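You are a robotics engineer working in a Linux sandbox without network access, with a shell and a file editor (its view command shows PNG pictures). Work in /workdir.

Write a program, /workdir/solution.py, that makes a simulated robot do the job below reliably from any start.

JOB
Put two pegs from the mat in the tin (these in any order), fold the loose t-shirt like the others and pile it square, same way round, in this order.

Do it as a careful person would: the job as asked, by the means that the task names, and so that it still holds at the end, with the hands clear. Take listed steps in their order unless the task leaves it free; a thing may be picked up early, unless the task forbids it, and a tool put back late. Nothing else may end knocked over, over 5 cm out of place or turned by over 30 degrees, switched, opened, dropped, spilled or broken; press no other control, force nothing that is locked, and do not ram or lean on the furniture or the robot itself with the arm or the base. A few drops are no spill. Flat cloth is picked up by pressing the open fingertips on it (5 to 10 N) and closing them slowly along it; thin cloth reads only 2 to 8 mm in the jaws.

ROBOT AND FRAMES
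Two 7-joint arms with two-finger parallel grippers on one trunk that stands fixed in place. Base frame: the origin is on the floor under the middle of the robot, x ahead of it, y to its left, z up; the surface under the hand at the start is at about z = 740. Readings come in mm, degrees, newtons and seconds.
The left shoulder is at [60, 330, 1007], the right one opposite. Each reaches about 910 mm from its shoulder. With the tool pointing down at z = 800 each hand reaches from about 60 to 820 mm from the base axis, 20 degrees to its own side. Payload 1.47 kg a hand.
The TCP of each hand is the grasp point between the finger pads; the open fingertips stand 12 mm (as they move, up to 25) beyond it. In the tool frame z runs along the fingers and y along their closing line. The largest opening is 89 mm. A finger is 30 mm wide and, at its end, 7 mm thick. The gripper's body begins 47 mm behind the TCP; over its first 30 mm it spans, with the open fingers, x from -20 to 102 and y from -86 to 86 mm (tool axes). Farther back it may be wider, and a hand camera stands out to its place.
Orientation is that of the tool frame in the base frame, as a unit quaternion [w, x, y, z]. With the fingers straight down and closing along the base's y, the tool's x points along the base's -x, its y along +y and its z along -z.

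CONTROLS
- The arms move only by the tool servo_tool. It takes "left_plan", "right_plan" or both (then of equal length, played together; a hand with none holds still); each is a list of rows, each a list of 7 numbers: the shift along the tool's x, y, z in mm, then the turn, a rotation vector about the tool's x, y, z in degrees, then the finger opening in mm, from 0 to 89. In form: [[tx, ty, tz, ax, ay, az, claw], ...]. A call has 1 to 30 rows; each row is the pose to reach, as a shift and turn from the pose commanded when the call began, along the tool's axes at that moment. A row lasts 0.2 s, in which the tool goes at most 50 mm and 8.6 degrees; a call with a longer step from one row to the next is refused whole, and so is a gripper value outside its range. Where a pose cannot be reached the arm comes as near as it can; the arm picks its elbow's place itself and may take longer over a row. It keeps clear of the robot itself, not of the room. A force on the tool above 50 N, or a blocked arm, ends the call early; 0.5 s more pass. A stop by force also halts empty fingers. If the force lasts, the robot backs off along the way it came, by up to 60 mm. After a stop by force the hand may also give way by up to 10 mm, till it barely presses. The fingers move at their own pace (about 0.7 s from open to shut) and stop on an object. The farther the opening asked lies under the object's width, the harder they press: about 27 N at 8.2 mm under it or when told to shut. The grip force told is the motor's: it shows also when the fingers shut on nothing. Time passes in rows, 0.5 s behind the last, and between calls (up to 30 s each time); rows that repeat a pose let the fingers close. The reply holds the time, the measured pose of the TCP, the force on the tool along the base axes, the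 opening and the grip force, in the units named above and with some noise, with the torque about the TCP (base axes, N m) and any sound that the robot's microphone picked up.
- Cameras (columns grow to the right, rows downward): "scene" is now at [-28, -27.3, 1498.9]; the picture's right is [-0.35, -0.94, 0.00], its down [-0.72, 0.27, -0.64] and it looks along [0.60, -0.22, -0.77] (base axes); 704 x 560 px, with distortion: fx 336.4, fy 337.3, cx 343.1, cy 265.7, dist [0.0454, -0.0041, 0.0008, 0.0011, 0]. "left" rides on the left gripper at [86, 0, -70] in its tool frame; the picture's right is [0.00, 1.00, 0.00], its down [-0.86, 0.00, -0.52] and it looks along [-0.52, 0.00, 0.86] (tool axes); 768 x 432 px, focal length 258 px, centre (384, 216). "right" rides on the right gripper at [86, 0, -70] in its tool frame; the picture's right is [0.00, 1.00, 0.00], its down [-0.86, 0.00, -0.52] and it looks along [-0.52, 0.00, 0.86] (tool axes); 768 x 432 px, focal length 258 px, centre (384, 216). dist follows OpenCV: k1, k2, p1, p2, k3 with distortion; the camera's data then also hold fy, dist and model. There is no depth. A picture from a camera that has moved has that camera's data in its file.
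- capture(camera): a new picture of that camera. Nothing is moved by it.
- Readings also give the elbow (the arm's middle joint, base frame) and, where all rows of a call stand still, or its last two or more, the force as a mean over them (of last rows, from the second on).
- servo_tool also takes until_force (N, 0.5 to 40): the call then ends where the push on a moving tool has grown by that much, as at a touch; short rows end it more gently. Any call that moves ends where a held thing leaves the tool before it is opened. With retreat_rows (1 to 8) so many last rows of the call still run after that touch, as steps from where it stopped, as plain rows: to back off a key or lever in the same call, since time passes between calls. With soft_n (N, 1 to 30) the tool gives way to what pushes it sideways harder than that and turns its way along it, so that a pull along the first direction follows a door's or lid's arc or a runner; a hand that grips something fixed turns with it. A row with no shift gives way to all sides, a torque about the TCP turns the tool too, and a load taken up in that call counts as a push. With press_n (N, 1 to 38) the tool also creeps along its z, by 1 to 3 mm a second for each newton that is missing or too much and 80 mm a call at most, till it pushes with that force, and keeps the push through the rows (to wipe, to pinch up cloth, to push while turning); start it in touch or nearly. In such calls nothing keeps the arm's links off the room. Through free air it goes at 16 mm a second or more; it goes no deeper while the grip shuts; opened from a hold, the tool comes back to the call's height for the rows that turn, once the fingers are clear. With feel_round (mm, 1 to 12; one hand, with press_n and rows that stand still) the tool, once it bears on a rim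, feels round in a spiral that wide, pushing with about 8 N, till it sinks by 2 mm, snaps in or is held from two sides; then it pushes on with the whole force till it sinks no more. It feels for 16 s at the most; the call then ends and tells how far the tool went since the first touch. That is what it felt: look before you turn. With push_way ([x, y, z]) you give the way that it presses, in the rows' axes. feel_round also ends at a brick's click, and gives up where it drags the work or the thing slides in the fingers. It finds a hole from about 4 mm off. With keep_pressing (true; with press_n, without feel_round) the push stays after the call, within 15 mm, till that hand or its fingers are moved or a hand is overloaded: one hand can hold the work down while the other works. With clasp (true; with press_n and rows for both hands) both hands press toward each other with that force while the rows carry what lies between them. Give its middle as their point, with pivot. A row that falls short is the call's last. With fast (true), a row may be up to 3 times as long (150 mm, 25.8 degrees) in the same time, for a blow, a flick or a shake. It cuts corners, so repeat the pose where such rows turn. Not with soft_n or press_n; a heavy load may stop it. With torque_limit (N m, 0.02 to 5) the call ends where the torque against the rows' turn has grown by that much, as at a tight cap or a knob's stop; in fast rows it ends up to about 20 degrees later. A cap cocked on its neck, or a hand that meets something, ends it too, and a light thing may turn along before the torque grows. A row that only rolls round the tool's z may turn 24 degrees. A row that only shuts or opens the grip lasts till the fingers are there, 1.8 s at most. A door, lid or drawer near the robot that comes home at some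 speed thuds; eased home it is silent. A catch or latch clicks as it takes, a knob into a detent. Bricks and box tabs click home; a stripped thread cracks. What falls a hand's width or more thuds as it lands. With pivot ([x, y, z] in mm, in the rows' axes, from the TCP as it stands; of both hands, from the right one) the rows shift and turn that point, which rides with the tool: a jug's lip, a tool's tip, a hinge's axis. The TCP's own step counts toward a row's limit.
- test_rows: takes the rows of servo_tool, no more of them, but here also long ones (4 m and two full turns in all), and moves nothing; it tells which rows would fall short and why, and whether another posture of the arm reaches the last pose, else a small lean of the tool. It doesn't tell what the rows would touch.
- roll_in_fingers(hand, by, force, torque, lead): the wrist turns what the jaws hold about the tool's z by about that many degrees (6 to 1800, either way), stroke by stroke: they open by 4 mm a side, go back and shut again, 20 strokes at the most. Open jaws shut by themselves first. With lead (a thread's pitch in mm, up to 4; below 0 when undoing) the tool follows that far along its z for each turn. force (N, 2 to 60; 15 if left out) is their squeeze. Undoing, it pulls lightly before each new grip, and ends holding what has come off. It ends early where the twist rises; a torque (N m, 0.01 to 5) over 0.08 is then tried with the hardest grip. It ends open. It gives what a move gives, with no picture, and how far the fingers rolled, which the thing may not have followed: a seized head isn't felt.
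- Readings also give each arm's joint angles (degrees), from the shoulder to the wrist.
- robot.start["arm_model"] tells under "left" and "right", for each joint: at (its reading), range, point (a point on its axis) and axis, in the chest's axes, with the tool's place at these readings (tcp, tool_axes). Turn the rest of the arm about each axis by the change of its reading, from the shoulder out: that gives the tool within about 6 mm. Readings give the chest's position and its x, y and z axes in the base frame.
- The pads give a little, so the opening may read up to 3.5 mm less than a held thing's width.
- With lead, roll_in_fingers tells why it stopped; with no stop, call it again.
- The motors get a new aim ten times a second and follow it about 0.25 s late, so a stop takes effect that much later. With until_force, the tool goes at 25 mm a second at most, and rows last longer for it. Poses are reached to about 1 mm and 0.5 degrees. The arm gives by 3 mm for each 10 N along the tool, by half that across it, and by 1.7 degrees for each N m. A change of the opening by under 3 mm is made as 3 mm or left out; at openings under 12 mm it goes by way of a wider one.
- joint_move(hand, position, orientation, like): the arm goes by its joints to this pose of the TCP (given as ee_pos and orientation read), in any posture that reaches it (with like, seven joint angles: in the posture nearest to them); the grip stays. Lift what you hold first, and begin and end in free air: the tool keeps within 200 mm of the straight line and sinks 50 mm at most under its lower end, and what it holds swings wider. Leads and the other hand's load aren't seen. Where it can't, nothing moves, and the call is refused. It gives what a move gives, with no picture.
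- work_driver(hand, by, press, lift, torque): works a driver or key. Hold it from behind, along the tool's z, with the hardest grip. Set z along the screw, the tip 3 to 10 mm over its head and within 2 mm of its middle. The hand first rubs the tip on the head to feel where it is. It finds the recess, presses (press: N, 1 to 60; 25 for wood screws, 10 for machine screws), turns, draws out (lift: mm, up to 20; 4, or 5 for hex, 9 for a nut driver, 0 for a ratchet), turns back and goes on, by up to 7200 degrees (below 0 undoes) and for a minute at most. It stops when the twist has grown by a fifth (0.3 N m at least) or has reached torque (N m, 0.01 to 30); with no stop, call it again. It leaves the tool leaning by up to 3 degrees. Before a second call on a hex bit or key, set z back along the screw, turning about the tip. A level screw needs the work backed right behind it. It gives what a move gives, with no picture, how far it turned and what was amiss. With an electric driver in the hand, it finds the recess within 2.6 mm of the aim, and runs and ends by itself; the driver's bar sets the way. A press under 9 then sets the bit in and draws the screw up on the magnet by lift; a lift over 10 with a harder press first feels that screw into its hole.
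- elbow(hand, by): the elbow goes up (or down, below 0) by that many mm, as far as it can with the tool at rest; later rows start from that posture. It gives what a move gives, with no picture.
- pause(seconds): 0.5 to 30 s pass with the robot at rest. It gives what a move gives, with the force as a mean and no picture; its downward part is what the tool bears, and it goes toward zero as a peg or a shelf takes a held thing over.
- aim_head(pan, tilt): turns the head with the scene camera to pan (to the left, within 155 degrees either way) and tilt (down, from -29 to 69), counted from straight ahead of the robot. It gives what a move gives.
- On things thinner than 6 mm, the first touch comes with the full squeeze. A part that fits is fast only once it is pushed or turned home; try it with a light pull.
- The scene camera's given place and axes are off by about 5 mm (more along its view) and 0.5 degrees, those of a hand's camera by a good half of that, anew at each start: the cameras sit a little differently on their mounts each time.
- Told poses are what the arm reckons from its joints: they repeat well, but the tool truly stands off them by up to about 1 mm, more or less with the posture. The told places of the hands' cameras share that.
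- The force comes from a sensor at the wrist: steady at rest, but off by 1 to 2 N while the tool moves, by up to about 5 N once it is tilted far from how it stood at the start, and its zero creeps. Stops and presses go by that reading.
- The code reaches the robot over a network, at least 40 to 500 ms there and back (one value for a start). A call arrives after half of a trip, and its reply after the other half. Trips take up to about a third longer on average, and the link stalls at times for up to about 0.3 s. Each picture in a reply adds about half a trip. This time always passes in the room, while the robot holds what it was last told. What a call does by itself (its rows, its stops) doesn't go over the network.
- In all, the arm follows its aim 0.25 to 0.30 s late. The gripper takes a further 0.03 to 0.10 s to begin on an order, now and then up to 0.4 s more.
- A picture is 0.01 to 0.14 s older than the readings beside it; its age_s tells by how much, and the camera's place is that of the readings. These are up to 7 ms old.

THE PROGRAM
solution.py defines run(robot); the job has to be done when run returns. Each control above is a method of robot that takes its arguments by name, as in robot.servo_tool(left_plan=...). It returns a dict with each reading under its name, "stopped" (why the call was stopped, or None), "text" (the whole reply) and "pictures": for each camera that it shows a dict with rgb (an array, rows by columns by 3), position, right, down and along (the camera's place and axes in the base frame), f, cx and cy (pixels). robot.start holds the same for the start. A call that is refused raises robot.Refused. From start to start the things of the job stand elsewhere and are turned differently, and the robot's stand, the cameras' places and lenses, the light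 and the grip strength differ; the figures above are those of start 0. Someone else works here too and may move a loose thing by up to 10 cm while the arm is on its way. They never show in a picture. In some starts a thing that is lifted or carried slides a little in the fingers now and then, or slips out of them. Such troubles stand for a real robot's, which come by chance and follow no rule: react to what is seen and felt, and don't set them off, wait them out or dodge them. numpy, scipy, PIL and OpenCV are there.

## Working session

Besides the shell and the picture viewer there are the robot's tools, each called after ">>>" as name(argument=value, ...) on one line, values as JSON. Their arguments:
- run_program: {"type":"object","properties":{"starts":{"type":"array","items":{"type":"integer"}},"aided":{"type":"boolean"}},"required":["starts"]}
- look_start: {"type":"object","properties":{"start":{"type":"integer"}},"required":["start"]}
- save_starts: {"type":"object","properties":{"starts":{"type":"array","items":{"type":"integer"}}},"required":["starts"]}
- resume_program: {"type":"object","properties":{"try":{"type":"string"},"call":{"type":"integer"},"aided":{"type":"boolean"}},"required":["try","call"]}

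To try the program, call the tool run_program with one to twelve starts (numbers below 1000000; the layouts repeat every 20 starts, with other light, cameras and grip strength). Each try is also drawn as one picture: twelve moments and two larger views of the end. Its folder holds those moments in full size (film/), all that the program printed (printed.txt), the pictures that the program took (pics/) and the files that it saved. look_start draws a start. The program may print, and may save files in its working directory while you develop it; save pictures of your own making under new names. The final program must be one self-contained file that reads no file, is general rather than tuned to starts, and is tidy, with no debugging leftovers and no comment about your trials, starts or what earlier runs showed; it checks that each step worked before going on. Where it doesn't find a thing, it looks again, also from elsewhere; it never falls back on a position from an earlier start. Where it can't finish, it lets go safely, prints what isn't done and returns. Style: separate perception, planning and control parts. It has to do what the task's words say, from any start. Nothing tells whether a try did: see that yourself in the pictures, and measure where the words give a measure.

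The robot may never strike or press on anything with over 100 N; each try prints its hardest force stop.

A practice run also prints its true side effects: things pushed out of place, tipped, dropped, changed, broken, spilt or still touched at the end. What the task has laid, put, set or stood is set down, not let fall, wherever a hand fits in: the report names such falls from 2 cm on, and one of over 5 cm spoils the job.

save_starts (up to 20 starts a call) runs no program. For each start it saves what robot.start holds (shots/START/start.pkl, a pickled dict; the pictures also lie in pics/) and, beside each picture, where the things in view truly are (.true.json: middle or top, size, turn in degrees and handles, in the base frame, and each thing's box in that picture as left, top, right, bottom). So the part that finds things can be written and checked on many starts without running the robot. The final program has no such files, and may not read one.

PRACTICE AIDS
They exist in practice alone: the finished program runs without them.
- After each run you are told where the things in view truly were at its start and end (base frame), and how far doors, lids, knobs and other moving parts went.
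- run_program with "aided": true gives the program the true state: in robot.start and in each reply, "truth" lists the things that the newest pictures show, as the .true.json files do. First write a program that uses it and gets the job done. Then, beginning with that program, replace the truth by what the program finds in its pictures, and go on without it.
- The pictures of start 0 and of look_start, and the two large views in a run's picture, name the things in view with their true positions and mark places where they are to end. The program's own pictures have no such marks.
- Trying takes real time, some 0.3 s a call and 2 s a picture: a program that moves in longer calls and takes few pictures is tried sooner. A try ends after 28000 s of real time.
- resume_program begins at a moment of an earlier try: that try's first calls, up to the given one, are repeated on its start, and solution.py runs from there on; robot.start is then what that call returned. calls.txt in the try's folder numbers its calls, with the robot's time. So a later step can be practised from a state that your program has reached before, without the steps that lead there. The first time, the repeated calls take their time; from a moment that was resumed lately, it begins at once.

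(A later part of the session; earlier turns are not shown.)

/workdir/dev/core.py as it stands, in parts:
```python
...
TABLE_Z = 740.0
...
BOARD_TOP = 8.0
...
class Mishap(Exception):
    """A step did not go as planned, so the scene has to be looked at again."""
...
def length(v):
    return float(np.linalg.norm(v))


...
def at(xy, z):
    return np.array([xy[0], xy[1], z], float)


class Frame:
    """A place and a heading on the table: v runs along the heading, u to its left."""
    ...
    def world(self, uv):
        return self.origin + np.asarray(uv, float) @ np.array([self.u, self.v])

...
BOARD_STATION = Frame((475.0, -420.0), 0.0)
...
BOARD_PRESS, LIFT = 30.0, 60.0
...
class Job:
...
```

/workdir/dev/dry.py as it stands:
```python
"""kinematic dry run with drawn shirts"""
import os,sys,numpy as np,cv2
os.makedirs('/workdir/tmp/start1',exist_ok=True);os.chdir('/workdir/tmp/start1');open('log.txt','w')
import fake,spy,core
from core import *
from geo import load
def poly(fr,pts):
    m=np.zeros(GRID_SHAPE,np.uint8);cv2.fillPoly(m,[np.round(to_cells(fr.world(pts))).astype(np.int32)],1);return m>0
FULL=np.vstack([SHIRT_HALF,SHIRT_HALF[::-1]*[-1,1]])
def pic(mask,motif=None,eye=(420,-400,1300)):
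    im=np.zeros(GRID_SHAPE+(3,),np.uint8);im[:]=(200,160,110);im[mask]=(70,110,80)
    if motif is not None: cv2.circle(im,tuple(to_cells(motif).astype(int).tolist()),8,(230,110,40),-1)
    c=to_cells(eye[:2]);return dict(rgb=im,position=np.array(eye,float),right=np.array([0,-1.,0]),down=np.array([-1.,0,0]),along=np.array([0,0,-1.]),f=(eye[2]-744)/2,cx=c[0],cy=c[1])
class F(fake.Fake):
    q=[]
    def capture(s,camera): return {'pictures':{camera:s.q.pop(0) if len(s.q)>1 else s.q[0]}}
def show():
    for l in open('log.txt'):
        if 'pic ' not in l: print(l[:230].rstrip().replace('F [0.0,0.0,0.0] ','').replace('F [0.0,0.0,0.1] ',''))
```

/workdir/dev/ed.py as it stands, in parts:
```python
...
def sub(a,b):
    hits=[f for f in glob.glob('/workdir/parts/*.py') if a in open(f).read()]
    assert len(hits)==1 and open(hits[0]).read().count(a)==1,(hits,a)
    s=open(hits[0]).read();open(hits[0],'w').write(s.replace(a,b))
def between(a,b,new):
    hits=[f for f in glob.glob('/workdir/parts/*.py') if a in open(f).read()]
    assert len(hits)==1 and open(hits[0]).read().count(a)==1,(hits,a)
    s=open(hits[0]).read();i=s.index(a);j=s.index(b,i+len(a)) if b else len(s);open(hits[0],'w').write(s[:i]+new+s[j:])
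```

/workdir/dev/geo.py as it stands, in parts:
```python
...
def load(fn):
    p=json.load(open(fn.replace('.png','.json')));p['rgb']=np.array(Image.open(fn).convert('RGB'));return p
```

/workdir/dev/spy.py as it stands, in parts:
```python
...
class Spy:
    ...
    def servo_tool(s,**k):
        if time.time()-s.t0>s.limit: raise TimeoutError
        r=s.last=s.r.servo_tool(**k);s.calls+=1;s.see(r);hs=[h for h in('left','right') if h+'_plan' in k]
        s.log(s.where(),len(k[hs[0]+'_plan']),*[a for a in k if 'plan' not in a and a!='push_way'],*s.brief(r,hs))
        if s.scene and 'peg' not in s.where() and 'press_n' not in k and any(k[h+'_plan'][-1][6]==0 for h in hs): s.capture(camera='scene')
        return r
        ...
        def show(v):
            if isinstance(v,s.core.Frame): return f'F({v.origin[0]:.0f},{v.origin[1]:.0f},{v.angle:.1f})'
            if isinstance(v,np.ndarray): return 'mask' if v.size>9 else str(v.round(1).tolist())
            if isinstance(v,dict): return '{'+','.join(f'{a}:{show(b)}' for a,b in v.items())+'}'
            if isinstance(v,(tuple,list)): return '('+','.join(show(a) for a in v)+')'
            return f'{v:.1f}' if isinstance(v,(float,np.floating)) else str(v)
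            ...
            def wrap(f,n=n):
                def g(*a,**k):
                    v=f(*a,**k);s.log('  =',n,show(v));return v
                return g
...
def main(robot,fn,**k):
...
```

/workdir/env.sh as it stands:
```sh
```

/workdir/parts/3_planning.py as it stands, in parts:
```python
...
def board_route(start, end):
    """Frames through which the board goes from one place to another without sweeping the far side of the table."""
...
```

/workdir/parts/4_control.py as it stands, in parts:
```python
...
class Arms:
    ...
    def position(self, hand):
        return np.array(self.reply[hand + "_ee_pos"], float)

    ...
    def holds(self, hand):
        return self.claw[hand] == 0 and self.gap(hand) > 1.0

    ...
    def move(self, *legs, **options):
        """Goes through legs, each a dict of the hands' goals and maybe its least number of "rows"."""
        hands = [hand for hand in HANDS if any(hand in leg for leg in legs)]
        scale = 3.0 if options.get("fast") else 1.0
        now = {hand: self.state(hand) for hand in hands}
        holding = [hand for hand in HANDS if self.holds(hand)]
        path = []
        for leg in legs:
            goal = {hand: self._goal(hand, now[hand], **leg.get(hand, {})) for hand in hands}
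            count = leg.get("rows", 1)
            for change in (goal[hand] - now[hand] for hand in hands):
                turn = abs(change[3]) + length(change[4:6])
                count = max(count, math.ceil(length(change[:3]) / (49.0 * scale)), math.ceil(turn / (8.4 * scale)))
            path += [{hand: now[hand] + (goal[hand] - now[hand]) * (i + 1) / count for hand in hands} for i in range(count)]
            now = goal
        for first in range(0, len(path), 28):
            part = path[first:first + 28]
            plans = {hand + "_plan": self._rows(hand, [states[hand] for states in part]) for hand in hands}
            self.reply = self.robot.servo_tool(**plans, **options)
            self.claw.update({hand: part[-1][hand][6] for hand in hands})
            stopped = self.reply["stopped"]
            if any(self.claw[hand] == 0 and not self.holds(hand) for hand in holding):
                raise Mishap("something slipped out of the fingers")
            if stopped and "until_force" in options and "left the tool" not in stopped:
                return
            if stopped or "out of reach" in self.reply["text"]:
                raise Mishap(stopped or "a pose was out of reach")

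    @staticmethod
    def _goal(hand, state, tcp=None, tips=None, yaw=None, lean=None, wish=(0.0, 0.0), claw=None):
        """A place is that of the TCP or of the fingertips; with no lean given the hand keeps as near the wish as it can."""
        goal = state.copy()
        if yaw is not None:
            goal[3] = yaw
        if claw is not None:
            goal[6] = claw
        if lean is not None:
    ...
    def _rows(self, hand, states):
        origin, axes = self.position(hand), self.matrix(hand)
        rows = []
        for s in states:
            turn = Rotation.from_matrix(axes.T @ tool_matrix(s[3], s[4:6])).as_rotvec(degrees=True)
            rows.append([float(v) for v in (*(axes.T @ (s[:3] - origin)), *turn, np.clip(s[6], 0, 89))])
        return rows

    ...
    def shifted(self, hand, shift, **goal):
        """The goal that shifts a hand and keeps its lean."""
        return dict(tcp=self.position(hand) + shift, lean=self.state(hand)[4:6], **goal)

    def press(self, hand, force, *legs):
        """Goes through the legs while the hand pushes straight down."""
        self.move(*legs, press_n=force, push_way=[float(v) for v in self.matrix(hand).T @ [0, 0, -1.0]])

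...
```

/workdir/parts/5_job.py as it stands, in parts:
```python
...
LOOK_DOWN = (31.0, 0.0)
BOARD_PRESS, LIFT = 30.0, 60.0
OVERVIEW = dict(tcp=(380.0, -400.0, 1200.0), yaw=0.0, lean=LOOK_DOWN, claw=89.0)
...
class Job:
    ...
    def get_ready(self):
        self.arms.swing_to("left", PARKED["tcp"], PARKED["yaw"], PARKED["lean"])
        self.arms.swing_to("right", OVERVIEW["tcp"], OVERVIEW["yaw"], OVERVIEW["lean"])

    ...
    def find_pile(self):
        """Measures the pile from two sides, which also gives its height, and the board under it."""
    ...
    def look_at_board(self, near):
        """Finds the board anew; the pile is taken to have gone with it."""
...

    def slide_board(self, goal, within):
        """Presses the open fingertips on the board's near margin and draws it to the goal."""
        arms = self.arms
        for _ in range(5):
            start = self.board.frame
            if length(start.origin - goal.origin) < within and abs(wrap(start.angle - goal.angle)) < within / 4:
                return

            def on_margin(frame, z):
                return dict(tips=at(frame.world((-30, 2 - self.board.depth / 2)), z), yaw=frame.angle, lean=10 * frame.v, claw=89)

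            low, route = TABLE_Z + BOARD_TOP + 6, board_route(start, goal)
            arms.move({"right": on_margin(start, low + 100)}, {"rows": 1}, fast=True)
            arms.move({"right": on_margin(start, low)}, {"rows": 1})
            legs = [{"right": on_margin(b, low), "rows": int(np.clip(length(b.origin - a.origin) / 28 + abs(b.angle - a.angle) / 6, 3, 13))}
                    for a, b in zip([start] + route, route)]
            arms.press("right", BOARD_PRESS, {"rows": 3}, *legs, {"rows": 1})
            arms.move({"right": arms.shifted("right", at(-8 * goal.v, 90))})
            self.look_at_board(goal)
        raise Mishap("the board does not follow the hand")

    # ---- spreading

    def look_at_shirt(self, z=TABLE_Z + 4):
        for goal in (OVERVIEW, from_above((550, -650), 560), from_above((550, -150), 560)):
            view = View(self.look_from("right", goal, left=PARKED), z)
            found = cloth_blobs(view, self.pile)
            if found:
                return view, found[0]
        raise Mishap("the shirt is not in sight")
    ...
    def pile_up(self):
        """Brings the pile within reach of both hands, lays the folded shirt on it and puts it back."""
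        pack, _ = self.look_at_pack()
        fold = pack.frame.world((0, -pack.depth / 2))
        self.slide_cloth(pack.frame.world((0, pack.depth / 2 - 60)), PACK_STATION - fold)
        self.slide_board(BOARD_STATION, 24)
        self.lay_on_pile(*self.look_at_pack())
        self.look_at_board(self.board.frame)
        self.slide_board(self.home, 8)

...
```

```bash
cd /workdir; . ./env.sh; cat tmp/z.py | head -30; cat dev/mont.py; cat dev/fake.py; cat tmp/d2.py
```

```text
import sys,glob
from core import *
from geo import load
from mont import mont
from strip import crop
it=[]
for a in sys.argv[3:]:
    run,s,n=a.split(':')
    f=glob.glob(f'/workdir/runs/{run}_start{s}/[lrs]{int(n):03d}_*.png')[0];p=load(f)
    it.append((a,crop(p) if 'dist' not in p else p['rgb'][20:420,130:620]))
mont(it,cols=int(sys.argv[1]),w=int(sys.argv[2]))
import sys,cv2,numpy as np
from PIL import Image
def mont(items,out='/workdir/pics/t.jpg',cols=4,w=480):
    ims=[]
    for it in items:
        lab,im=it if isinstance(it,tuple) else (it.replace('/workdir/','').replace('runs/','').replace('pics/',''),it)
        if isinstance(im,str): im=np.array(Image.open(im).convert('RGB'))
        im=cv2.resize(im,(w,int(im.shape[0]*w/im.shape[1])),interpolation=cv2.INTER_AREA if im.shape[1]>w else cv2.INTER_CUBIC)
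        cv2.putText(im,lab,(3,12),0,0.42,(0,0,0),3);cv2.putText(im,lab,(3,12),0,0.42,(255,255,0),1);ims.append(im)
    rows=[]
    for i in range(0,len(ims),cols):
        r=ims[i:i+cols];h=max(a.shape[0] for a in r);R=np.zeros((h,w*cols,3),np.uint8)
        for j,a in enumerate(r): R[:a.shape[0],j*w:(j+1)*w]=a
        rows.append(R)
    Image.fromarray(np.vstack(rows)).save(out,quality=88)
if __name__=='__main__':
    mont(sys.argv[3:],cols=int(sys.argv[1]),w=int(sys.argv[2]))
import pickle,numpy as np,json,os,sys
from scipy.spatial.transform import Rotation as Rot
from lib import Arm
class Fake:
    """kinematic stand-in that only checks the rows"""
    class Refused(Exception): pass
    def __init__(s,n=0):
        s.start=pickle.load(open(f'/workdir/shots/{n}/start.pkl','rb'));s.start['truth']=json.load(open(f'/workdir/shots/{n}/pics/000_right.true.json'))['things']
        s.d=dict(s.start);s.A={h:Arm(s.start['arm_model'][h]) for h in('left','right')}
    def setp(s,h,p,R,q0=None):
        q,e=s.A[h].ik(p,R,np.array(s.d[h+'_joint angles'])*[1,1,.7,1,1,1,1] if q0 is None else q0,60)
        if e>3: s.d['text']+=f'\n{h} out of reach {e:.0f} at {p.round()}'
        x,y,z,w=Rot.from_matrix(R).as_quat();s.d[h+'_ee_pos']=list(p);s.d[h+'_orientation']=[w,x,y,z];s.d[h+'_joint angles']=list(q)
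    def servo_tool(s,left_plan=None,right_plan=None,**k):
        s.d=dict(s.d);s.d['text']='';sc=3 if k.get('fast') else 1
        for h,pl in(('left',left_plan),('right',right_plan)):
            if pl is None: continue
            assert 1<=len(pl)<=30
            w,x,y,z=s.d[h+'_orientation'];R=Rot.from_quat([x,y,z,w]).as_matrix();p=np.array(s.d[h+'_ee_pos']);pr=np.zeros(7)
            for r in np.array(pl):
                assert np.linalg.norm(r[:3]-pr[:3])<=50*sc,(r,pr)
                assert np.degrees((Rot.from_rotvec(r[3:6],degrees=True)*Rot.from_rotvec(pr[3:6],degrees=True).inv()).magnitude())<=8.6*sc,(r,pr)
                s.setp(h,p+R@r[:3],R@Rot.from_rotvec(r[3:6],degrees=True).as_matrix());pr=r
            s.d[h+'_finger_gap']=max(3,r[6])
        s.d['time']=round(s.d['time']+0.7+0.2*len(left_plan or right_plan),1);return s.d
    def joint_move(s,hand,position,orientation,like=None):
        s.d=dict(s.d);w,x,y,z=orientation;s.setp(hand,np.array(position),Rot.from_quat([x,y,z,w]).as_matrix(),like);return s.d
    def capture(s,camera): return s.start
from dry import *
import sys
def exp(sp,core):
    r=sp.r;job=core.Job(sp);job.get_ready();job.pile=Pile(Frame((561,-826),0),210,234,785);job.tin=Box(Frame((570,-30),0),122,122)
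    fl=Frame((X,Y),1)
    a=FULL.copy();a[:,0]=np.minimum(a[:,0],107);b=a.copy();b[:,0]=np.maximum(b[:,0],-107);c=b.copy();c[:,1]=np.minimum(c[:,1],240)
    r.q=[pic(poly(fl,FULL)),pic(poly(fl,a)),pic(poly(fl,b)),pic(poly(fl,c))]
    flat=job.spread();job.fold_in_half(*job.fold_sides(*flat))
X,Y=map(float,sys.argv[1:3])
spy.main(F(1),exp,scene=False);show()
```

```bash
cd /workdir; . ./env.sh; python3 -c "
import pickle
s=pickle.load(open('shots/0/start.pkl','rb'))
print([j['range'] for j in s['arm_model']['right']['joints']] if 'joints' in s['arm_model']['right'] else s['arm_model']['right'])
"; cat dev/dry.py dev/ed.py dev/build.sh; tail -5 runs/012_start12/printed.txt; grep -h "pic" runs/010_start11/log.txt | tail -4; python3 dev/mont.py 3 600 runs/012_start7/film/03_20s.png runs/012_start7/film/04_25s.png runs/012_start7/film/08_44s.png
```

```text
{'at': [-57.95, -27.64, 42.81, 125.49, 18.99, 76.24, 156.86], 'range': [[-175.0, 175.0], [-116.0, 118.0], [-175.0, 175.0], [-3.0, 181.0], [-175.0, 175.0], [-95.0, 178.0], [-175.0, 175.0]], 'point': [[60.0, -330.0, 0.0], [60.0, -330.0, 0.0], [-12.1, -214.8, 259.6], [36.2, -224.8, 277.4], [367.9, -339.7, 267.4], [367.9, -339.7, 267.4], [437.8, -369.7, 170.5]], 'axis': [[0.0, 0.0, 1.0], [0.8476, 0.5307, 0.0], [-0.2462, 0.3932, 0.8859], [0.3023, 0.8996, -0.3153], [0.8927, -0.3831, -0.2371], [0.3946, 0.9189, 0.0008], [0.0009, 0.0005, -1.0]], 'slides': [False, False, False, False, False, False, False], 'tcp': [437.9, -369.6, 20.7], 'tool_axes': [[-1.0, 0.0017, -0.0009], [0.0017, 1.0, 0.0005], [0.0009, 0.0005, -1.0]]}
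"""kinematic dry run with drawn shirts"""
import os,sys,numpy as np,cv2
os.makedirs('/workdir/tmp/start1',exist_ok=True);os.chdir('/workdir/tmp/start1');open('log.txt','w')
import fake,spy,core
from core import *
from geo import load
def poly(fr,pts):
    m=np.zeros(GRID_SHAPE,np.uint8);cv2.fillPoly(m,[np.round(to_cells(fr.world(pts))).astype(np.int32)],1);return m>0
FULL=np.vstack([SHIRT_HALF,SHIRT_HALF[::-1]*[-1,1]])
def pic(mask,motif=None,eye=(420,-400,1300)):
    im=np.zeros(GRID_SHAPE+(3,),np.uint8);im[:]=(200,160,110);im[mask]=(70,110,80)
    if motif is not None: cv2.circle(im,tuple(to_cells(motif).astype(int).tolist()),8,(230,110,40),-1)
    c=to_cells(eye[:2]);return dict(rgb=im,position=np.array(eye,float),right=np.array([0,-1.,0]),down=np.array([-1.,0,0]),along=np.array([0,0,-1.]),f=(eye[2]-744)/2,cx=c[0],cy=c[1])
class F(fake.Fake):
    q=[]
    def capture(s,camera): return {'pictures':{camera:s.q.pop(0) if len(s.q)>1 else s.q[0]}}
def show():
    for l in open('log.txt'):
        if 'pic ' not in l: print(l[:230].rstrip().replace('F [0.0,0.0,0.0] ','').replace('F [0.0,0.0,0.1] ',''))
import glob
def sub(a,b):
    hits=[f for f in glob.glob('/workdir/parts/*.py') if a in open(f).read()]
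    assert len(hits)==1 and open(hits[0]).read().count(a)==1,(hits,a)
    s=open(hits[0]).read();open(hits[0],'w').write(s.replace(a,b))
def between(a,b,new):
    hits=[f for f in glob.glob('/workdir/parts/*.py') if a in open(f).read()]
    assert len(hits)==1 and open(hits[0]).read().count(a)==1,(hits,a)
    s=open(hits[0]).read();i=s.index(a);j=s.index(b,i+len(a)) if b else len(s);open(hits[0],'w').write(s[:i]+new+s[j:])
cat /workdir/parts/[1-5]_*.py > /workdir/dev/core.py
    ~~~~~~~~~~~~~~~^^^^^^^^^^^^
  File "/workdir/dev/core.py", line 915, in slide_board
    raise Mishap("the board does not follow the hand")
core.Mishap: the board does not follow the hand

[63|149.5|c14]   pic r005_fold_sides [[686, -206, 751], [737, -503, 742], [393, -616, 752], [408, -348, 771], [280, -372, 742]] 0.76 778.0
[138|161.5|c22]   pic r007_fold_sides [[691, -208, 751], [695, -511, 742], [432, -516, 751], [408, -348, 771], [281, -373, 742]] 0.62 778.0
[251|183.4|c33]   pic r010_fold_in_half [[650, -196, 749], [685, -502, 742], [718, -544, 748], [581, -289, 749], [736, -314, 742]] 0.39 783.0
[254|185.6|c35]   pic r011_ [[650, -196, 749], [685, -502, 742], [718, -544, 748], [581, -289, 749], [736, -314, 742]] 0.39 783.0
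```

View /workdir/pics/t.jpg

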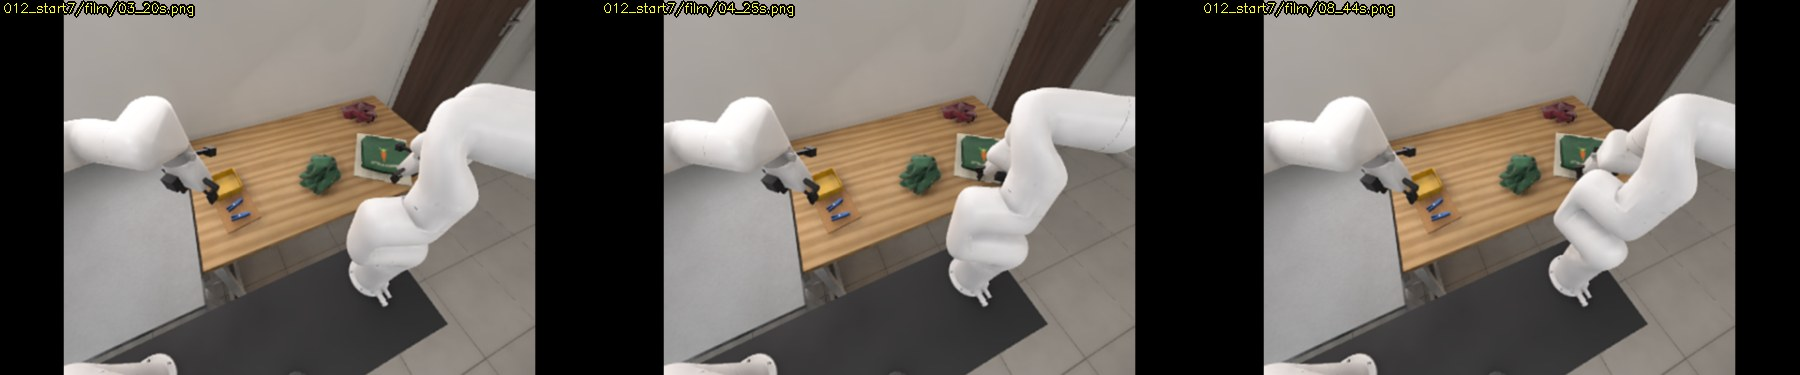

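```bash
cd /workdir; . ./env.sh
cat > tmp/e.py <<'E'
from ed import sub, between
between('''    def slide_board(self, goal, within):''','''    # ---- spreading''','''    def slide_board(self, goal):
        """Presses the open fingertips on the board's near margin and draws it to the goal."""
        arms = self.arms

        def on_margin(frame, z):
            return dict(tips=at(frame.world((0, BOARD_IN - self.board.depth / 2)), z), yaw=frame.angle - 180, lean=BOARD_LEAN * frame.v, claw=89)

        def miss():
            return length(self.board.frame.origin - goal.origin) + 2 * abs(wrap(self.board.frame.angle - goal.angle))

        for attempt in range(5):
            if miss() < 10 + 8 * attempt:
                return
            start, low = self.board.frame, TABLE_Z + BOARD_TOP + 5
            route = board_route(start, goal)
            arms.move({"right": on_margin(start, low + 100)}, {"rows": 1}, fast=True)
            arms.move({"right": on_margin(start, low)}, {"rows": 1})
            legs = [{"right": on_margin(b, low), "rows": int(np.clip(length(b.origin - a.origin) / 28 + abs(b.angle - a.angle) / 6, 3, 12))}
                    for a, b in zip([start] + route, route)]
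            arms.press("right", BOARD_PRESS, {"rows": 3}, *legs, {"rows": 1})
            arms.move({"right": arms.shifted("right", at(-8 * goal.v, 90))})
            self.look_at_board(goal)
        if miss() > 45:
            raise Mishap("the board does not follow the hand")

''')
sub('BOARD_PRESS, LIFT = 30.0, 60.0','BOARD_PRESS, BOARD_IN, BOARD_LEAN, LIFT = 20.0, 8.0, 1.0, 60.0')
sub('self.slide_board(BOARD_STATION, 24)','self.slide_board(BOARD_STATION)')
sub('self.slide_board(self.home, 8)','self.slide_board(self.home)')
between('''        for first in range(0, len(path), 28):''','''    @staticmethod''','''        while path:
            part, path = path[:28], path[28:]
            plans = {hand + "_plan": self._rows(hand, [states[hand] for states in part]) for hand in hands}
            self.reply = self.robot.servo_tool(**plans, **options)
            self.claw.update({hand: part[-1][hand][6] for hand in hands})
            stopped = self.reply["stopped"]
            if any(self.claw[hand] == 0 and not self.holds(hand) for hand in holding):
                raise Mishap("something slipped out of the fingers")
            if stopped and "left the tool" in stopped:
                reached = np.argmin([sum(length(states[hand][:3] - self.position(hand)) for hand in hands) for states in part])
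                path = part[reached:] + path
            elif stopped and "until_force" in options:
                return
            elif stopped or "out of reach" in self.reply["text"]:
                raise Mishap(stopped or "a pose was out of reach")

''')
E
python3 tmp/e.py; sh dev/build.sh; cat > solution.py <<'E'
import sys
def exp(spy,core):
    from core import Frame
    core.BOARD_PRESS={12:20,7:20,6:20,0:14,13:20,14:20,27:14,34:14,33:26,26:14}[spy.id]
    job=core.Job(spy);job.get_ready();job.find_pile()
    def rep(): spy.log('TRUE',spy.show(job.pile),[(t['name'][:5],t['centre'],t['yaw']) for t in spy.all if 'fold' in t['name'] or 'board' in t['name']])
    rep()
    core.board_route=lambda a,b:[Frame((475,min(a.origin[1],b.origin[1])+70),0),b] if abs(a.origin[1]-b.origin[1])>90 else [b]
    job.slide_board(Frame((475,-635),0));rep()
    job.slide_board(job.home);rep()
def run(robot):
    sys.path.insert(0,'/workdir/dev')
    import spy
    spy.main(robot,exp,limit=900)
E
```

```text
(no output)
```

>>> run_program(starts=[7,13,14,6,27,33], aided=true)

```text
start 7: the program ran to its end; ended at 71 s after 41 calls; force stops 0; side effects: te board was pushed out of place; picture: runs/013_start7/film.png
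truly, at the start (base frame, mm): peg middle [492.0, 16.0, 756.0], turned -68.0 degrees; tin top [601.0, 32.0, 752.0], turned -82.0 degrees; peg middle [432.0, 8.0, 756.0], turned -93.0 degrees; green t-shirt middle [506.0, -385.0, 775.0], its own corners (two of the hem, then the upper outer ends) [[587.0, -390.0, 742.0], [511.0, -408.0, 741.0], [489.0, -287.0, 741.0], [567.0, -458.0, 743.0]], the middle of its top edge [415.0, -332.0, 741.0], 17% lying open; mat middle [531.0, 22.0, 744.0], turned -82.0 degrees; tin middle [601.0, 32.0, 768.0], turned -82.0 degrees
truly, at the end (base frame, mm): peg middle [492.0, 16.0, 756.0], turned -68.0 degrees; tin top [601.0, 32.0, 752.0], turned -82.0 degrees; peg middle [432.0, 8.0, 756.0], turned -93.0 degrees; green t-shirt middle [506.0, -385.0, 775.0], its own corners (two of the hem, then the upper outer ends) [[587.0, -390.0, 742.0], [511.0, -408.0, 741.0], [489.0, -287.0, 741.0], [567.0, -458.0, 743.0]], the middle of its top edge [415.0, -332.0, 741.0], 17% lying open; mat middle [531.0, 22.0, 744.0], turned -82.0 degrees; tin middle [601.0, 32.0, 768.0], turned -82.0 degrees; folded green t-shirt middle [470.0, -671.0, 779.0], turned -103.0 degrees; folded green t-shirt middle [478.0, -674.0, 758.0], turned -105.0 degrees; cream linen board middle [472.0, -670.0, 744.0], turned -103.0 degrees
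    ~~~~~~~~~~~~~~~^^^^^^^^^^^^^^^^^^^^^
  File "/workdir/dev/core.py", line 922, in slide_board
    raise Mishap("the board does not follow the hand")
core.Mishap: the board does not follow the hand

start 13: the program ran to its end; ended at 51 s after 24 calls; force stops 0; side effects: none; picture: runs/013_start13/film.png
truly, at the start (base frame, mm): peg middle [421.0, -114.0, 756.0], turned -100.0 degrees; tin top [591.0, -110.0, 752.0], turned -89.0 degrees; peg middle [481.0, -112.0, 756.0], turned -75.0 degrees; green t-shirt middle [506.0, -385.0, 775.0], its own corners (two of the hem, then the upper outer ends) [[587.0, -389.0, 742.0], [511.0, -408.0, 741.0], [490.0, -287.0, 741.0], [567.0, -458.0, 743.0]], the middle of its top edge [415.0, -332.0, 741.0], 17% lying open; mat middle [521.0, -111.0, 744.0], turned -89.0 degrees; folded green t-shirt middle [565.0, -767.0, 779.0], turned -90.0 degrees; tin middle [591.0, -110.0, 768.0], turned -89.0 degrees; folded green t-shirt middle [574.0, -764.0, 758.0], turned -92.0 degrees; cream linen board middle [571.0, -765.0, 744.0], turned -91.0 degrees
truly, at the end (base frame, mm): peg middle [421.0, -114.0, 756.0], turned -100.0 degrees; tin top [591.0, -110.0, 752.0], turned -89.0 degrees; peg middle [481.0, -112.0, 756.0], turned -75.0 degrees; green t-shirt middle [506.0, -385.0, 775.0], its own corners (two of the hem, then the upper outer ends) [[587.0, -389.0, 742.0], [511.0, -408.0, 741.0], [490.0, -287.0, 741.0], [567.0, -458.0, 743.0]], the middle of its top edge [415.0, -332.0, 741.0], 17% lying open; folded green t-shirt middle [563.0, -767.0, 779.0], turned -89.0 degrees; mat middle [521.0, -111.0, 744.0], turned -89.0 degrees; folded green t-shirt middle [572.0, -763.0, 758.0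], turned -92.0 degrees; tin middle [591.0, -110.0, 768.0], turned -89.0 degrees; cream linen board middle [568.0, -764.0, 744.0], turned -91.0 degrees

start 14: the program ran to its end; ended at 76 s after 37 calls; force stops 0; side effects: te board was pushed out of place; picture: runs/013_start14/film.png
truly, at the start (base frame, mm): peg middle [460.0, -24.0, 756.0], turned -88.0 degrees; tin top [626.0, 14.0, 752.0], turned -77.0 degrees; peg middle [518.0, -11.0, 756.0], turned -63.0 degrees; green t-shirt middle [506.0, -385.0, 775.0], its own corners (two of the hem, then the upper outer ends) [[587.0, -389.0, 742.0], [511.0, -408.0, 741.0], [490.0, -287.0, 741.0], [567.0, -458.0, 743.0]], the middle of its top edge [415.0, -332.0, 741.0], 17% lying open; mat middle [557.0, -2.0, 744.0], turned -77.0 degrees; tin middle [626.0, 14.0, 768.0], turned -77.0 degrees
truly, at the end (base frame, mm): peg middle [460.0, -24.0, 756.0], turned -88.0 degrees; tin top [626.0, 14.0, 752.0], turned -77.0 degrees; peg middle [518.0, -11.0, 756.0], turned -63.0 degrees; green t-shirt middle [506.0, -385.0, 775.0], its own corners (two of the hem, then the upper outer ends) [[587.0, -389.0, 742.0], [511.0, -408.0, 741.0], [490.0, -287.0, 741.0], [567.0, -458.0, 743.0]], the middle of its top edge [415.0, -332.0, 741.0], 17% lying open; mat middle [557.0, -2.0, 744.0], turned -77.0 degrees; tin middle [626.0, 14.0, 768.0], turned -77.0 degrees; folded green t-shirt middle [474.0, -698.0, 779.0], turned -111.0 degrees; folded green t-shirt middle [483.0, -696.0, 758.0], turned -113.0 degrees; cream linen board middle [479.0, -698.0, 744.0], turned -112.0 degrees
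    ~~~~~~~~~~~~~~~^^^^^^^^^^^^^^^^^^^^^
  File "/workdir/dev/core.py", line 922, in slide_board
    raise Mishap("the board does not follow the hand")
core.Mishap: the board does not follow the hand

start 6: the program ran to its end; ended at 36 s after 18 calls; force stops 0; side effects: none; picture: runs/013_start6/film.png
truly, at the start (base frame, mm): peg middle [497.0, -64.0, 756.0], turned -69.0 degrees; tin top [606.0, -51.0, 752.0], turned -83.0 degrees; peg middle [437.0, -71.0, 756.0], turned -94.0 degrees; green t-shirt middle [506.0, -385.0, 775.0], its own corners (two of the hem, then the upper outer ends) [[587.0, -389.0, 742.0], [511.0, -408.0, 741.0], [490.0, -287.0, 741.0], [567.0, -458.0, 743.0]], the middle of its top edge [415.0, -332.0, 741.0], 17% lying open; mat middle [537.0, -59.0, 744.0], turned -83.0 degrees; tin middle [606.0, -51.0, 768.0], turned -83.0 degrees
truly, at the end (base frame, mm): peg middle [497.0, -64.0, 756.0], turned -69.0 degrees; tin top [606.0, -51.0, 752.0], turned -83.0 degrees; peg middle [437.0, -71.0, 756.0], turned -94.0 degrees; green t-shirt middle [506.0, -385.0, 775.0], its own corners (two of the hem, then the upper outer ends) [[587.0, -389.0, 742.0], [511.0, -408.0, 741.0], [490.0, -287.0, 741.0], [567.0, -458.0, 743.0]], the middle of its top edge [415.0, -332.0, 741.0], 17% lying open; mat middle [537.0, -59.0, 744.0], turned -83.0 degrees; folded green t-shirt middle [569.0, -825.0, 779.0], turned -84.0 degrees; tin middle [606.0, -51.0, 768.0], turned -83.0 degrees; folded green t-shirt middle [581.0, -816.0, 758.0], turned -87.0 degrees; cream linen board middle [574.0, -821.0, 744.0], turned -85.0 degrees

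start 27: the program ran to its end; ended at 70 s after 36 calls; force stops 0; side effects: none; picture: runs/013_start27/film.png
truly, at the start (base frame, mm): peg middle [492.0, 16.0, 756.0], turned -68.0 degrees; tin top [601.0, 32.0, 752.0], turned -82.0 degrees; peg middle [432.0, 8.0, 756.0], turned -93.0 degrees; green t-shirt middle [506.0, -385.0, 775.0], its own corners (two of the hem, then the upper outer ends) [[587.0, -390.0, 742.0], [511.0, -408.0, 741.0], [489.0, -287.0, 741.0], [567.0, -458.0, 743.0]], the middle of its top edge [415.0, -332.0, 741.0], 17% lying open; mat middle [531.0, 22.0, 744.0], turned -82.0 degrees; tin middle [601.0, 32.0, 768.0], turned -82.0 degrees; folded green t-shirt middle [492.0, -762.0, 779.0], turned -112.0 degrees; folded green t-shirt middle [502.0, -759.0, 758.0], turned -115.0 degrees; cream linen board middle [498.0, -762.0, 744.0], turned -113.0 degrees
truly, at the end (base frame, mm): peg middle [492.0, 16.0, 756.0], turned -68.0 degrees; tin top [601.0, 32.0, 752.0], turned -82.0 degrees; peg middle [432.0, 8.0, 756.0], turned -93.0 degrees; green t-shirt middle [506.0, -385.0, 775.0], its own corners (two of the hem, then the upper outer ends) [[587.0, -390.0, 742.0], [511.0, -408.0, 741.0], [489.0, -287.0, 741.0], [567.0, -458.0, 743.0]], the middle of its top edge [415.0, -332.0, 741.0], 17% lying open; mat middle [531.0, 22.0, 744.0], turned -82.0 degrees; tin middle [601.0, 32.0, 768.0], turned -82.0 degrees; folded green t-shirt middle [478.0, -721.0, 779.0], turned -120.0 degrees; folded green t-shirt middle [488.0, -718.0, 758.0], turned -123.0 degrees; cream linen board middle [484.0, -722.0, 744.0], turned -121.0 degrees
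    ~~~~~~~~~~~~~~~^^^^^^^^^^^^^^^^^^^^^
  File "/workdir/dev/core.py", line 922, in slide_board
    raise Mishap("the board does not follow the hand")
core.Mishap: the board does not follow the hand

start 33: the program ran to its end; ended at 49 s after 25 calls; force stops 0; side effects: none; picture: runs/013_start33/film.png
truly, at the start (base frame, mm): peg middle [421.0, -114.0, 756.0], turned -100.0 degrees; tin top [591.0, -110.0, 752.0], turned -89.0 degrees; peg middle [481.0, -112.0, 756.0], turned -75.0 degrees; green t-shirt middle [506.0, -385.0, 775.0], its own corners (two of the hem, then the upper outer ends) [[587.0, -389.0, 742.0], [511.0, -408.0, 741.0], [490.0, -287.0, 741.0], [567.0, -458.0, 743.0]], the middle of its top edge [415.0, -332.0, 741.0], 17% lying open; mat middle [521.0, -111.0, 744.0], turned -89.0 degrees; tin middle [591.0, -110.0, 768.0], turned -89.0 degrees; folded green t-shirt middle [565.0, -767.0, 779.0], turned -90.0 degrees; folded green t-shirt middle [574.0, -764.0, 758.0], turned -92.0 degrees
truly, at the end (base frame, mm): peg middle [421.0, -114.0, 756.0], turned -100.0 degrees; tin top [591.0, -110.0, 752.0], turned -89.0 degrees; peg middle [481.0, -112.0, 756.0], turned -75.0 degrees; green t-shirt middle [506.0, -385.0, 775.0], its own corners (two of the hem, then the upper outer ends) [[587.0, -389.0, 742.0], [511.0, -408.0, 741.0], [490.0, -287.0, 741.0], [567.0, -458.0, 743.0]], the middle of its top edge [415.0, -332.0, 741.0], 17% lying open; folded green t-shirt middle [565.0, -764.0, 779.0], turned -89.0 degrees; mat middle [521.0, -111.0, 744.0], turned -89.0 degrees; folded green t-shirt middle [574.0, -760.0, 758.0], turned -92.0 degrees; tin middle [591.0, -110.0, 768.0], turned -89.0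 degrees; cream linen board middle [571.0, -761.0, 744.0], turned -90.0 degrees
```

```bash
cd /workdir; for s in 7 14 27 13 6; do echo == $s; grep -E "slide_board( |.press) [0-9]+ [pr]|find_board|TRUE|Mishap" runs/013_start$s/log.txt | cut -c1-150 | head -18; done
```

```text
== 7
[20|11.8|c6]   = find_board (F(497,-760,-23.1),248.5,308.3)
[20|11.8|c6] TRUE (F(488,-760,-23.6),202.5,224.5,786.6) [('folde', [492.0, -762.0, 779.0], -112.0), ('folde', [502.0, -759.0, 758.0], -115.0), ('cream
[35|19.9|c9] slide_board.press 13 press_n r [333,-644,757] gap 91.2 F [0.4,-6.3,20.0] q [-10,17,-37,141,25,25,113]; 
[43|24.9|c13]   = find_board (F(476,-671,-13.6),248.5,308.6)
[50|31.6|c16] slide_board.press 7 press_n r [332,-638,758] gap 91.5 F [0.2,1.2,19.4] q [-15,16,-31,142,21,26,116]; 
[57|36.5|c20]   = find_board (F(476,-672,-13.2),249.0,308.7)
[66|43.1|c23] slide_board.press 7 press_n r [333,-639,758] gap 91.2 F [2.2,-0.1,18.5] q [-20,15,-27,142,18,24,118]; 
[74|48.0|c27]   = find_board (F(480,-672,-12.0),248.7,308.6)
[82|54.6|c30] slide_board.press 7 press_n r [334,-639,758] gap 91.2 F [4.5,-1.2,17.3] q [-24,14,-23,142,16,24,119]; 
[88|59.5|c34]   = find_board (F(475,-670,-12.7),248.6,308.8)
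[96|66.1|c37] slide_board.press 7 press_n r [333,-640,758] gap 91.5 F [2.5,-0.1,17.7] q [-30,14,-18,142,12,24,122]; 
[103|70.9|c41]   = find_board (F(472,-669,-13.0),248.8,308.7)
    raise Mishap("the board does not follow the hand")
core.Mishap: the board does not follow the hand
== 14
[18|11.6|c6]   = find_board (F(492,-772,-17.4),248.4,308.6)
[18|11.6|c6] TRUE (F(483,-773,-18.3),203.9,225.4,785.0) [('folde', [489.0, -776.0, 779.0], -106.0), ('folde', [498.0, -777.0, 758.0], -109.0), ('cream
[30|20.1|c9] slide_board.press 12 press_n r [332,-644,756] gap 90.4 F [-1.1,-6.1,19.5] q [2,20,-47,141,34,26,106]; 
[38|24.6|c12]   = find_board (F(480,-698,-22.7),248.7,308.4)
[50|32.6|c15] slide_board.press 10 press_n r [332,-640,753] gap 89.3 F [0.8,-0.3,17.4] q [-1,20,-44,141,32,26,108]; 
[58|37.1|c18]   = find_board (F(478,-696,-23.2),248.7,308.6)
[67|45.1|c21] slide_board.press 10 press_n r [334,-640,755] gap 89.3 F [3.6,-3.3,16.3] q [-5,18,-40,141,29,25,109]; 
[73|49.6|c24]   = find_board (F(469,-693,-23.5),248.7,310.2)
[83|57.4|c27] slide_board.press 9 press_n r [330,-640,755] gap 91.3 F [-0.5,-1.3,16.5] q [-11,17,-35,142,25,24,113]; 
[89|62.8|c31]   = find_board (F(470,-695,-23.3),249.5,310.5)
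[99|71.0|c34] slide_board.press 10 press_n r [330,-641,754] gap 89.3 F [-0.8,-3.6,15.4] q [-19,15,-28,142,19,23,117]; 
[105|75.5|c37]   = find_board (F(474,-693,-22.0),248.6,310.8)
    raise Mishap("the board does not follow the hand")
core.Mishap: the board does not follow the hand
== 27
[19|11.3|c6]   = find_board (F(494,-765,-23.3),248.7,308.7)
[19|11.3|c6] TRUE (F(485,-765,-24.1),201.7,223.5,786.1) [('folde', [492.0, -762.0, 779.0], -112.0), ('folde', [502.0, -759.0, 758.0], -115.0), ('cream
[32|19.1|c9] slide_board.press 13 press_n r [331,-642,757] gap 89.9 F [-1.1,-5.2,14.0] q [-8,17,-38,142,25,25,113]; 
[39|23.2|c12]   = find_board (F(477,-722,-30.2),249.2,310.7)
[51|30.7|c15] slide_board.press 12 press_n r [330,-642,757] gap 89.9 F [-0.7,-5.0,13.8] q [-14,16,-32,143,22,23,115]; 
[58|34.7|c18]   = find_board (F(480,-723,-30.6),249.2,310.3)
[67|42.2|c21] slide_board.press 12 press_n r [332,-640,757] gap 89.9 F [1.6,-3.9,12.0] q [-16,15,-30,143,19,23,117]; 
[73|46.4|c24]   = find_board (F(476,-720,-31.3),249.2,310.3)
[83|53.9|c27] slide_board.press 12 press_n r [331,-641,756] gap 89.6 F [0.6,-3.0,13.7] q [-21,15,-26,143,17,22,119]; 
[89|58.0|c30]   = find_board (F(477,-722,-31.2),249.2,309.7)
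[99|65.5|c33] slide_board.press 12 press_n r [332,-641,757] gap 89.9 F [0.0,-3.1,13.9] q [-27,14,-20,143,13,22,122]; 
[105|69.5|c36]   = find_board (F(479,-724,-31.1),249.1,310.7)
    raise Mishap("the board does not follow the hand")
core.Mishap: the board does not follow the hand
== 13
[20|12.1|c6]   = find_board (F(567,-763,-1.2),249.9,310.2)
[20|12.1|c6] TRUE (F(559,-766,0.0),204.1,226.5,786.2) [('folde', [565.0, -767.0, 779.0], -90.0), ('folde', [574.0, -764.0, 758.0], -92.0), ('cream', [
[31|20.3|c9] slide_board.press 11 press_n r [331,-643,758] gap 90.0 F [1.3,-5.6,21.7] q [14,27,-59,140,47,32,98]; 
[39|24.8|c12]   = find_board (F(478,-648,-2.3),250.7,311.0)
[47|32.1|c15] slide_board.press 7 press_n r [331,-640,759] gap 90.0 F [0.7,-1.4,19.2] q [15,28,-60,139,47,34,98]; 
[54|36.4|c18]   = find_board (F(478,-648,-2.3),250.6,311.2)
[54|36.4|c18] TRUE (F(470,-651,-1.1),204.1,226.5,786.2) [('folde', [476.0, -653.0, 779.0], -91.0), ('folde', [484.0, -650.0, 758.0], -94.0), ('cream',
[65|44.4|c21] slide_board.press 11 press_n r [418,-762,758] gap 90.0 F [-4.8,4.4,20.0] q [-11,46,-46,104,44,49,102]; 
[73|50.5|c24]   = find_board (F(565,-762,-0.8),249.6,309.4)
[73|50.5|c24] TRUE (F(557,-765,0.4),204.1,226.5,786.2) [('folde', [563.0, -767.0, 779.0], -89.0), ('folde', [572.0, -763.0, 758.0], -92.0), ('cream', 
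== 6
[20|11.1|c6]   = find_board (F(574,-822,1.6),252.8,314.4)
[20|11.1|c6] TRUE (F(566,-825,-0.1),206.2,228.6,791.1) [('folde', [568.0, -831.0, 779.0], -87.0), ('folde', [578.0, -825.0, 758.0], -89.0), ('cream', 
[31|19.3|c9] slide_board.press 12 press_n r [328,-645,759] gap 90.1 F [0.5,-7.2,20.3] q [22,36,-67,138,58,39,90]; 
[39|23.6|c12]   = find_board (F(474,-649,-1.7),252.5,313.8)
[39|23.6|c12] TRUE (F(466,-652,-3.3),206.2,228.6,791.1) [('folde', [470.0, -658.0, 779.0], -90.0), ('folde', [478.0, -654.0, 758.0], -93.0), ('cream',
[49|31.4|c15] slide_board.press 11 press_n r [423,-828,759] gap 90.1 F [-5.5,4.6,18.6] q [-18,57,-50,88,49,59,97]; 
[57|35.9|c18]   = find_board (F(574,-814,4.3),253.2,314.4)
[57|35.9|c18] TRUE (F(566,-818,2.6),206.2,228.6,791.1) [('folde', [569.0, -825.0, 779.0], -84.0), ('folde', [581.0, -816.0, 758.0], -87.0), ('cream', 
```

```bash
cd /workdir; . ./env.sh; python3 dev/mont.py 2 800 runs/013_start7/r003_look_at_board.png runs/013_start14/r003_look_at_board.png runs/013_start27/r003_look_at_board.png runs/013_start13/r003_look_at_board.png
```

```text
(no output)
```

View /workdir/pics/t.jpg

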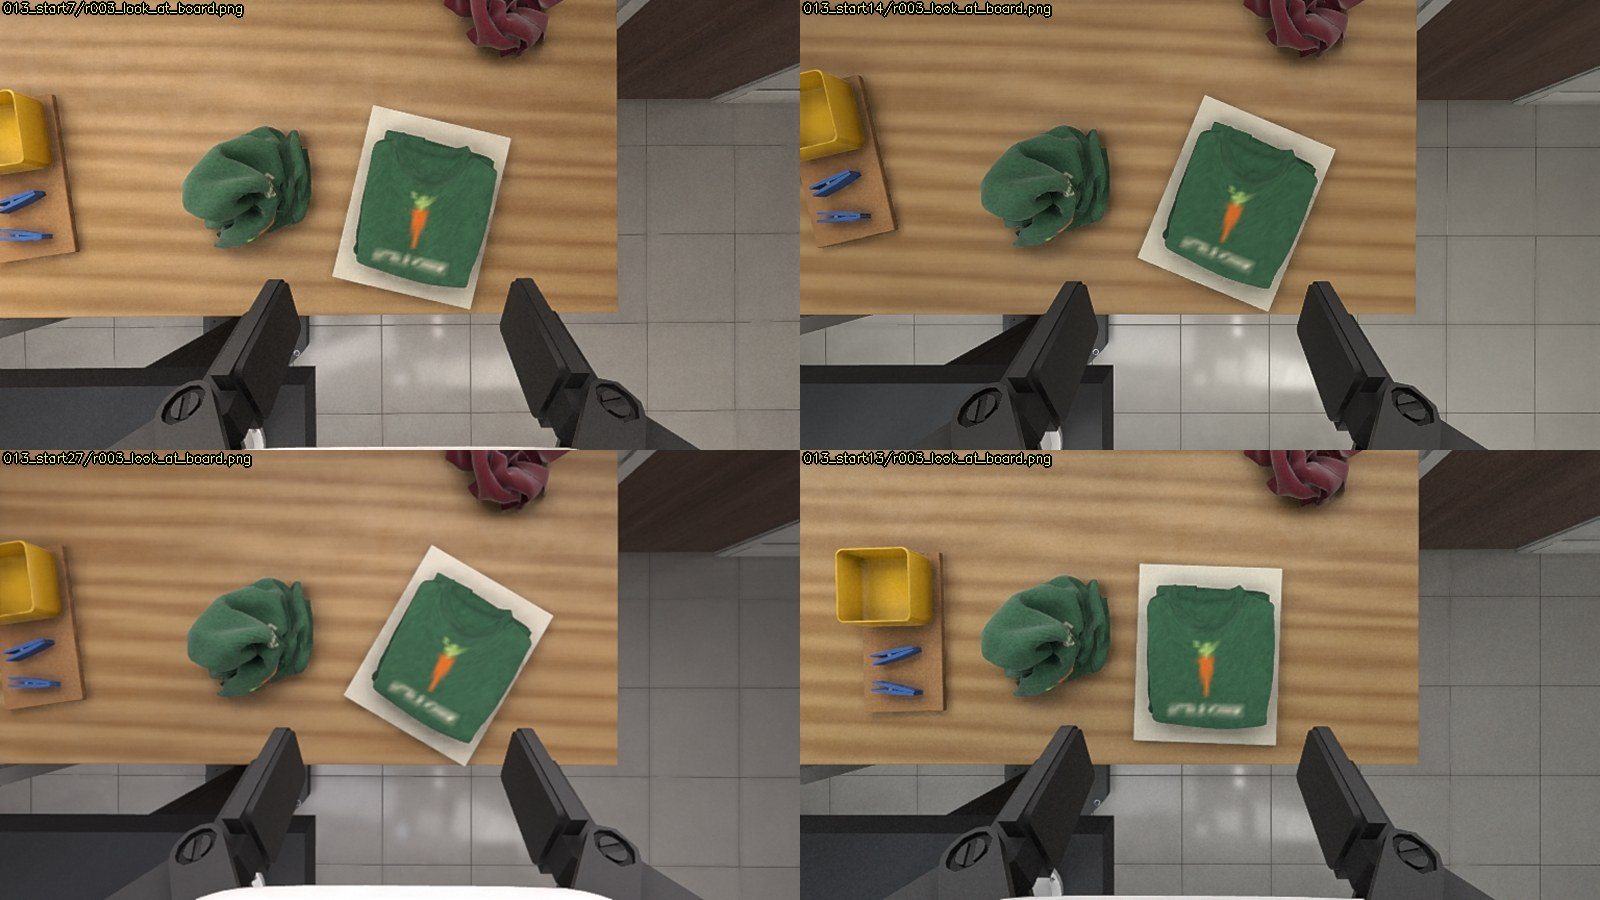

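```bash
cd /workdir; . ./env.sh
cat > tmp/e.py <<'E'
from ed import sub, between
between('''def board_route(start, end):''',None,'''def board_route(start, end):
    """Frames through which the board's near edge is drawn.

    The board keeps off the far side of the table's middle, and it turns only while it travels sideways.
    """
    turn, travel = wrap(end.angle - start.angle), abs(end.origin[1] - start.origin[1])
    if travel < 6 * abs(turn):
        swung = Frame(start.world((-6 * turn, 0)), end.angle)
        return [swung] + board_route(swung, end)
    if travel < 200:
        return [end]
    inner, outer = sorted((start, end), key=lambda frame: -frame.origin[1])
    return [Frame(inner.origin - (4, 0.45 * travel), inner.angle + 0.35 * wrap(outer.angle - inner.angle)), end]


''')
between('''        def on_margin(frame, z):''','''        def miss():''','''        def near_edge(frame):
            return Frame(frame.world((0, 8 - self.board.depth / 2)), frame.angle)

        def on_margin(edge, z):
            return dict(tips=at(edge.origin, z), yaw=edge.angle - 180, lean=edge.v, claw=89)

''')
sub('''            start, low = self.board.frame, TABLE_Z + BOARD_TOP + 5
            route = board_route(start, goal)
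''','''            start, low = near_edge(self.board.frame), TABLE_Z + BOARD_TOP + 5
            route = board_route(start, near_edge(goal))
''')
sub('''"rows": int(np.clip(length(b.origin - a.origin) / 28 + abs(b.angle - a.angle) / 6, 3, 12))}''','''"rows": 2 + int(length(b.origin - a.origin) / 28)}''')
sub('BOARD_PRESS, BOARD_IN, BOARD_LEAN, LIFT = 20.0, 8.0, 1.0, 60.0','BOARD_PRESS, LIFT = 28.0, 60.0')
sub('miss() < 10 + 8 * attempt','miss() < 18 + 6 * attempt')
E
python3 tmp/e.py; sh dev/build.sh; cat > solution.py <<'E'
import sys
def exp(spy,core):
    from core import Frame
    core.BOARD_PRESS={12:28,7:28,14:28,27:20,34:35}[spy.id]
    job=core.Job(spy);job.get_ready();job.find_pile()
    def rep(): spy.log('TRUE',spy.show(job.pile),[(t['name'][:5],t['centre'],t['yaw']) for t in spy.all if 'fold' in t['name'] or 'board' in t['name']])
    rep()
    job.slide_board(Frame((475,-635),0));rep()
    job.slide_board(job.home);rep()
def run(robot):
    sys.path.insert(0,'/workdir/dev')
    import spy
    spy.main(robot,exp,limit=900)
E
```

```text
(no output)
```

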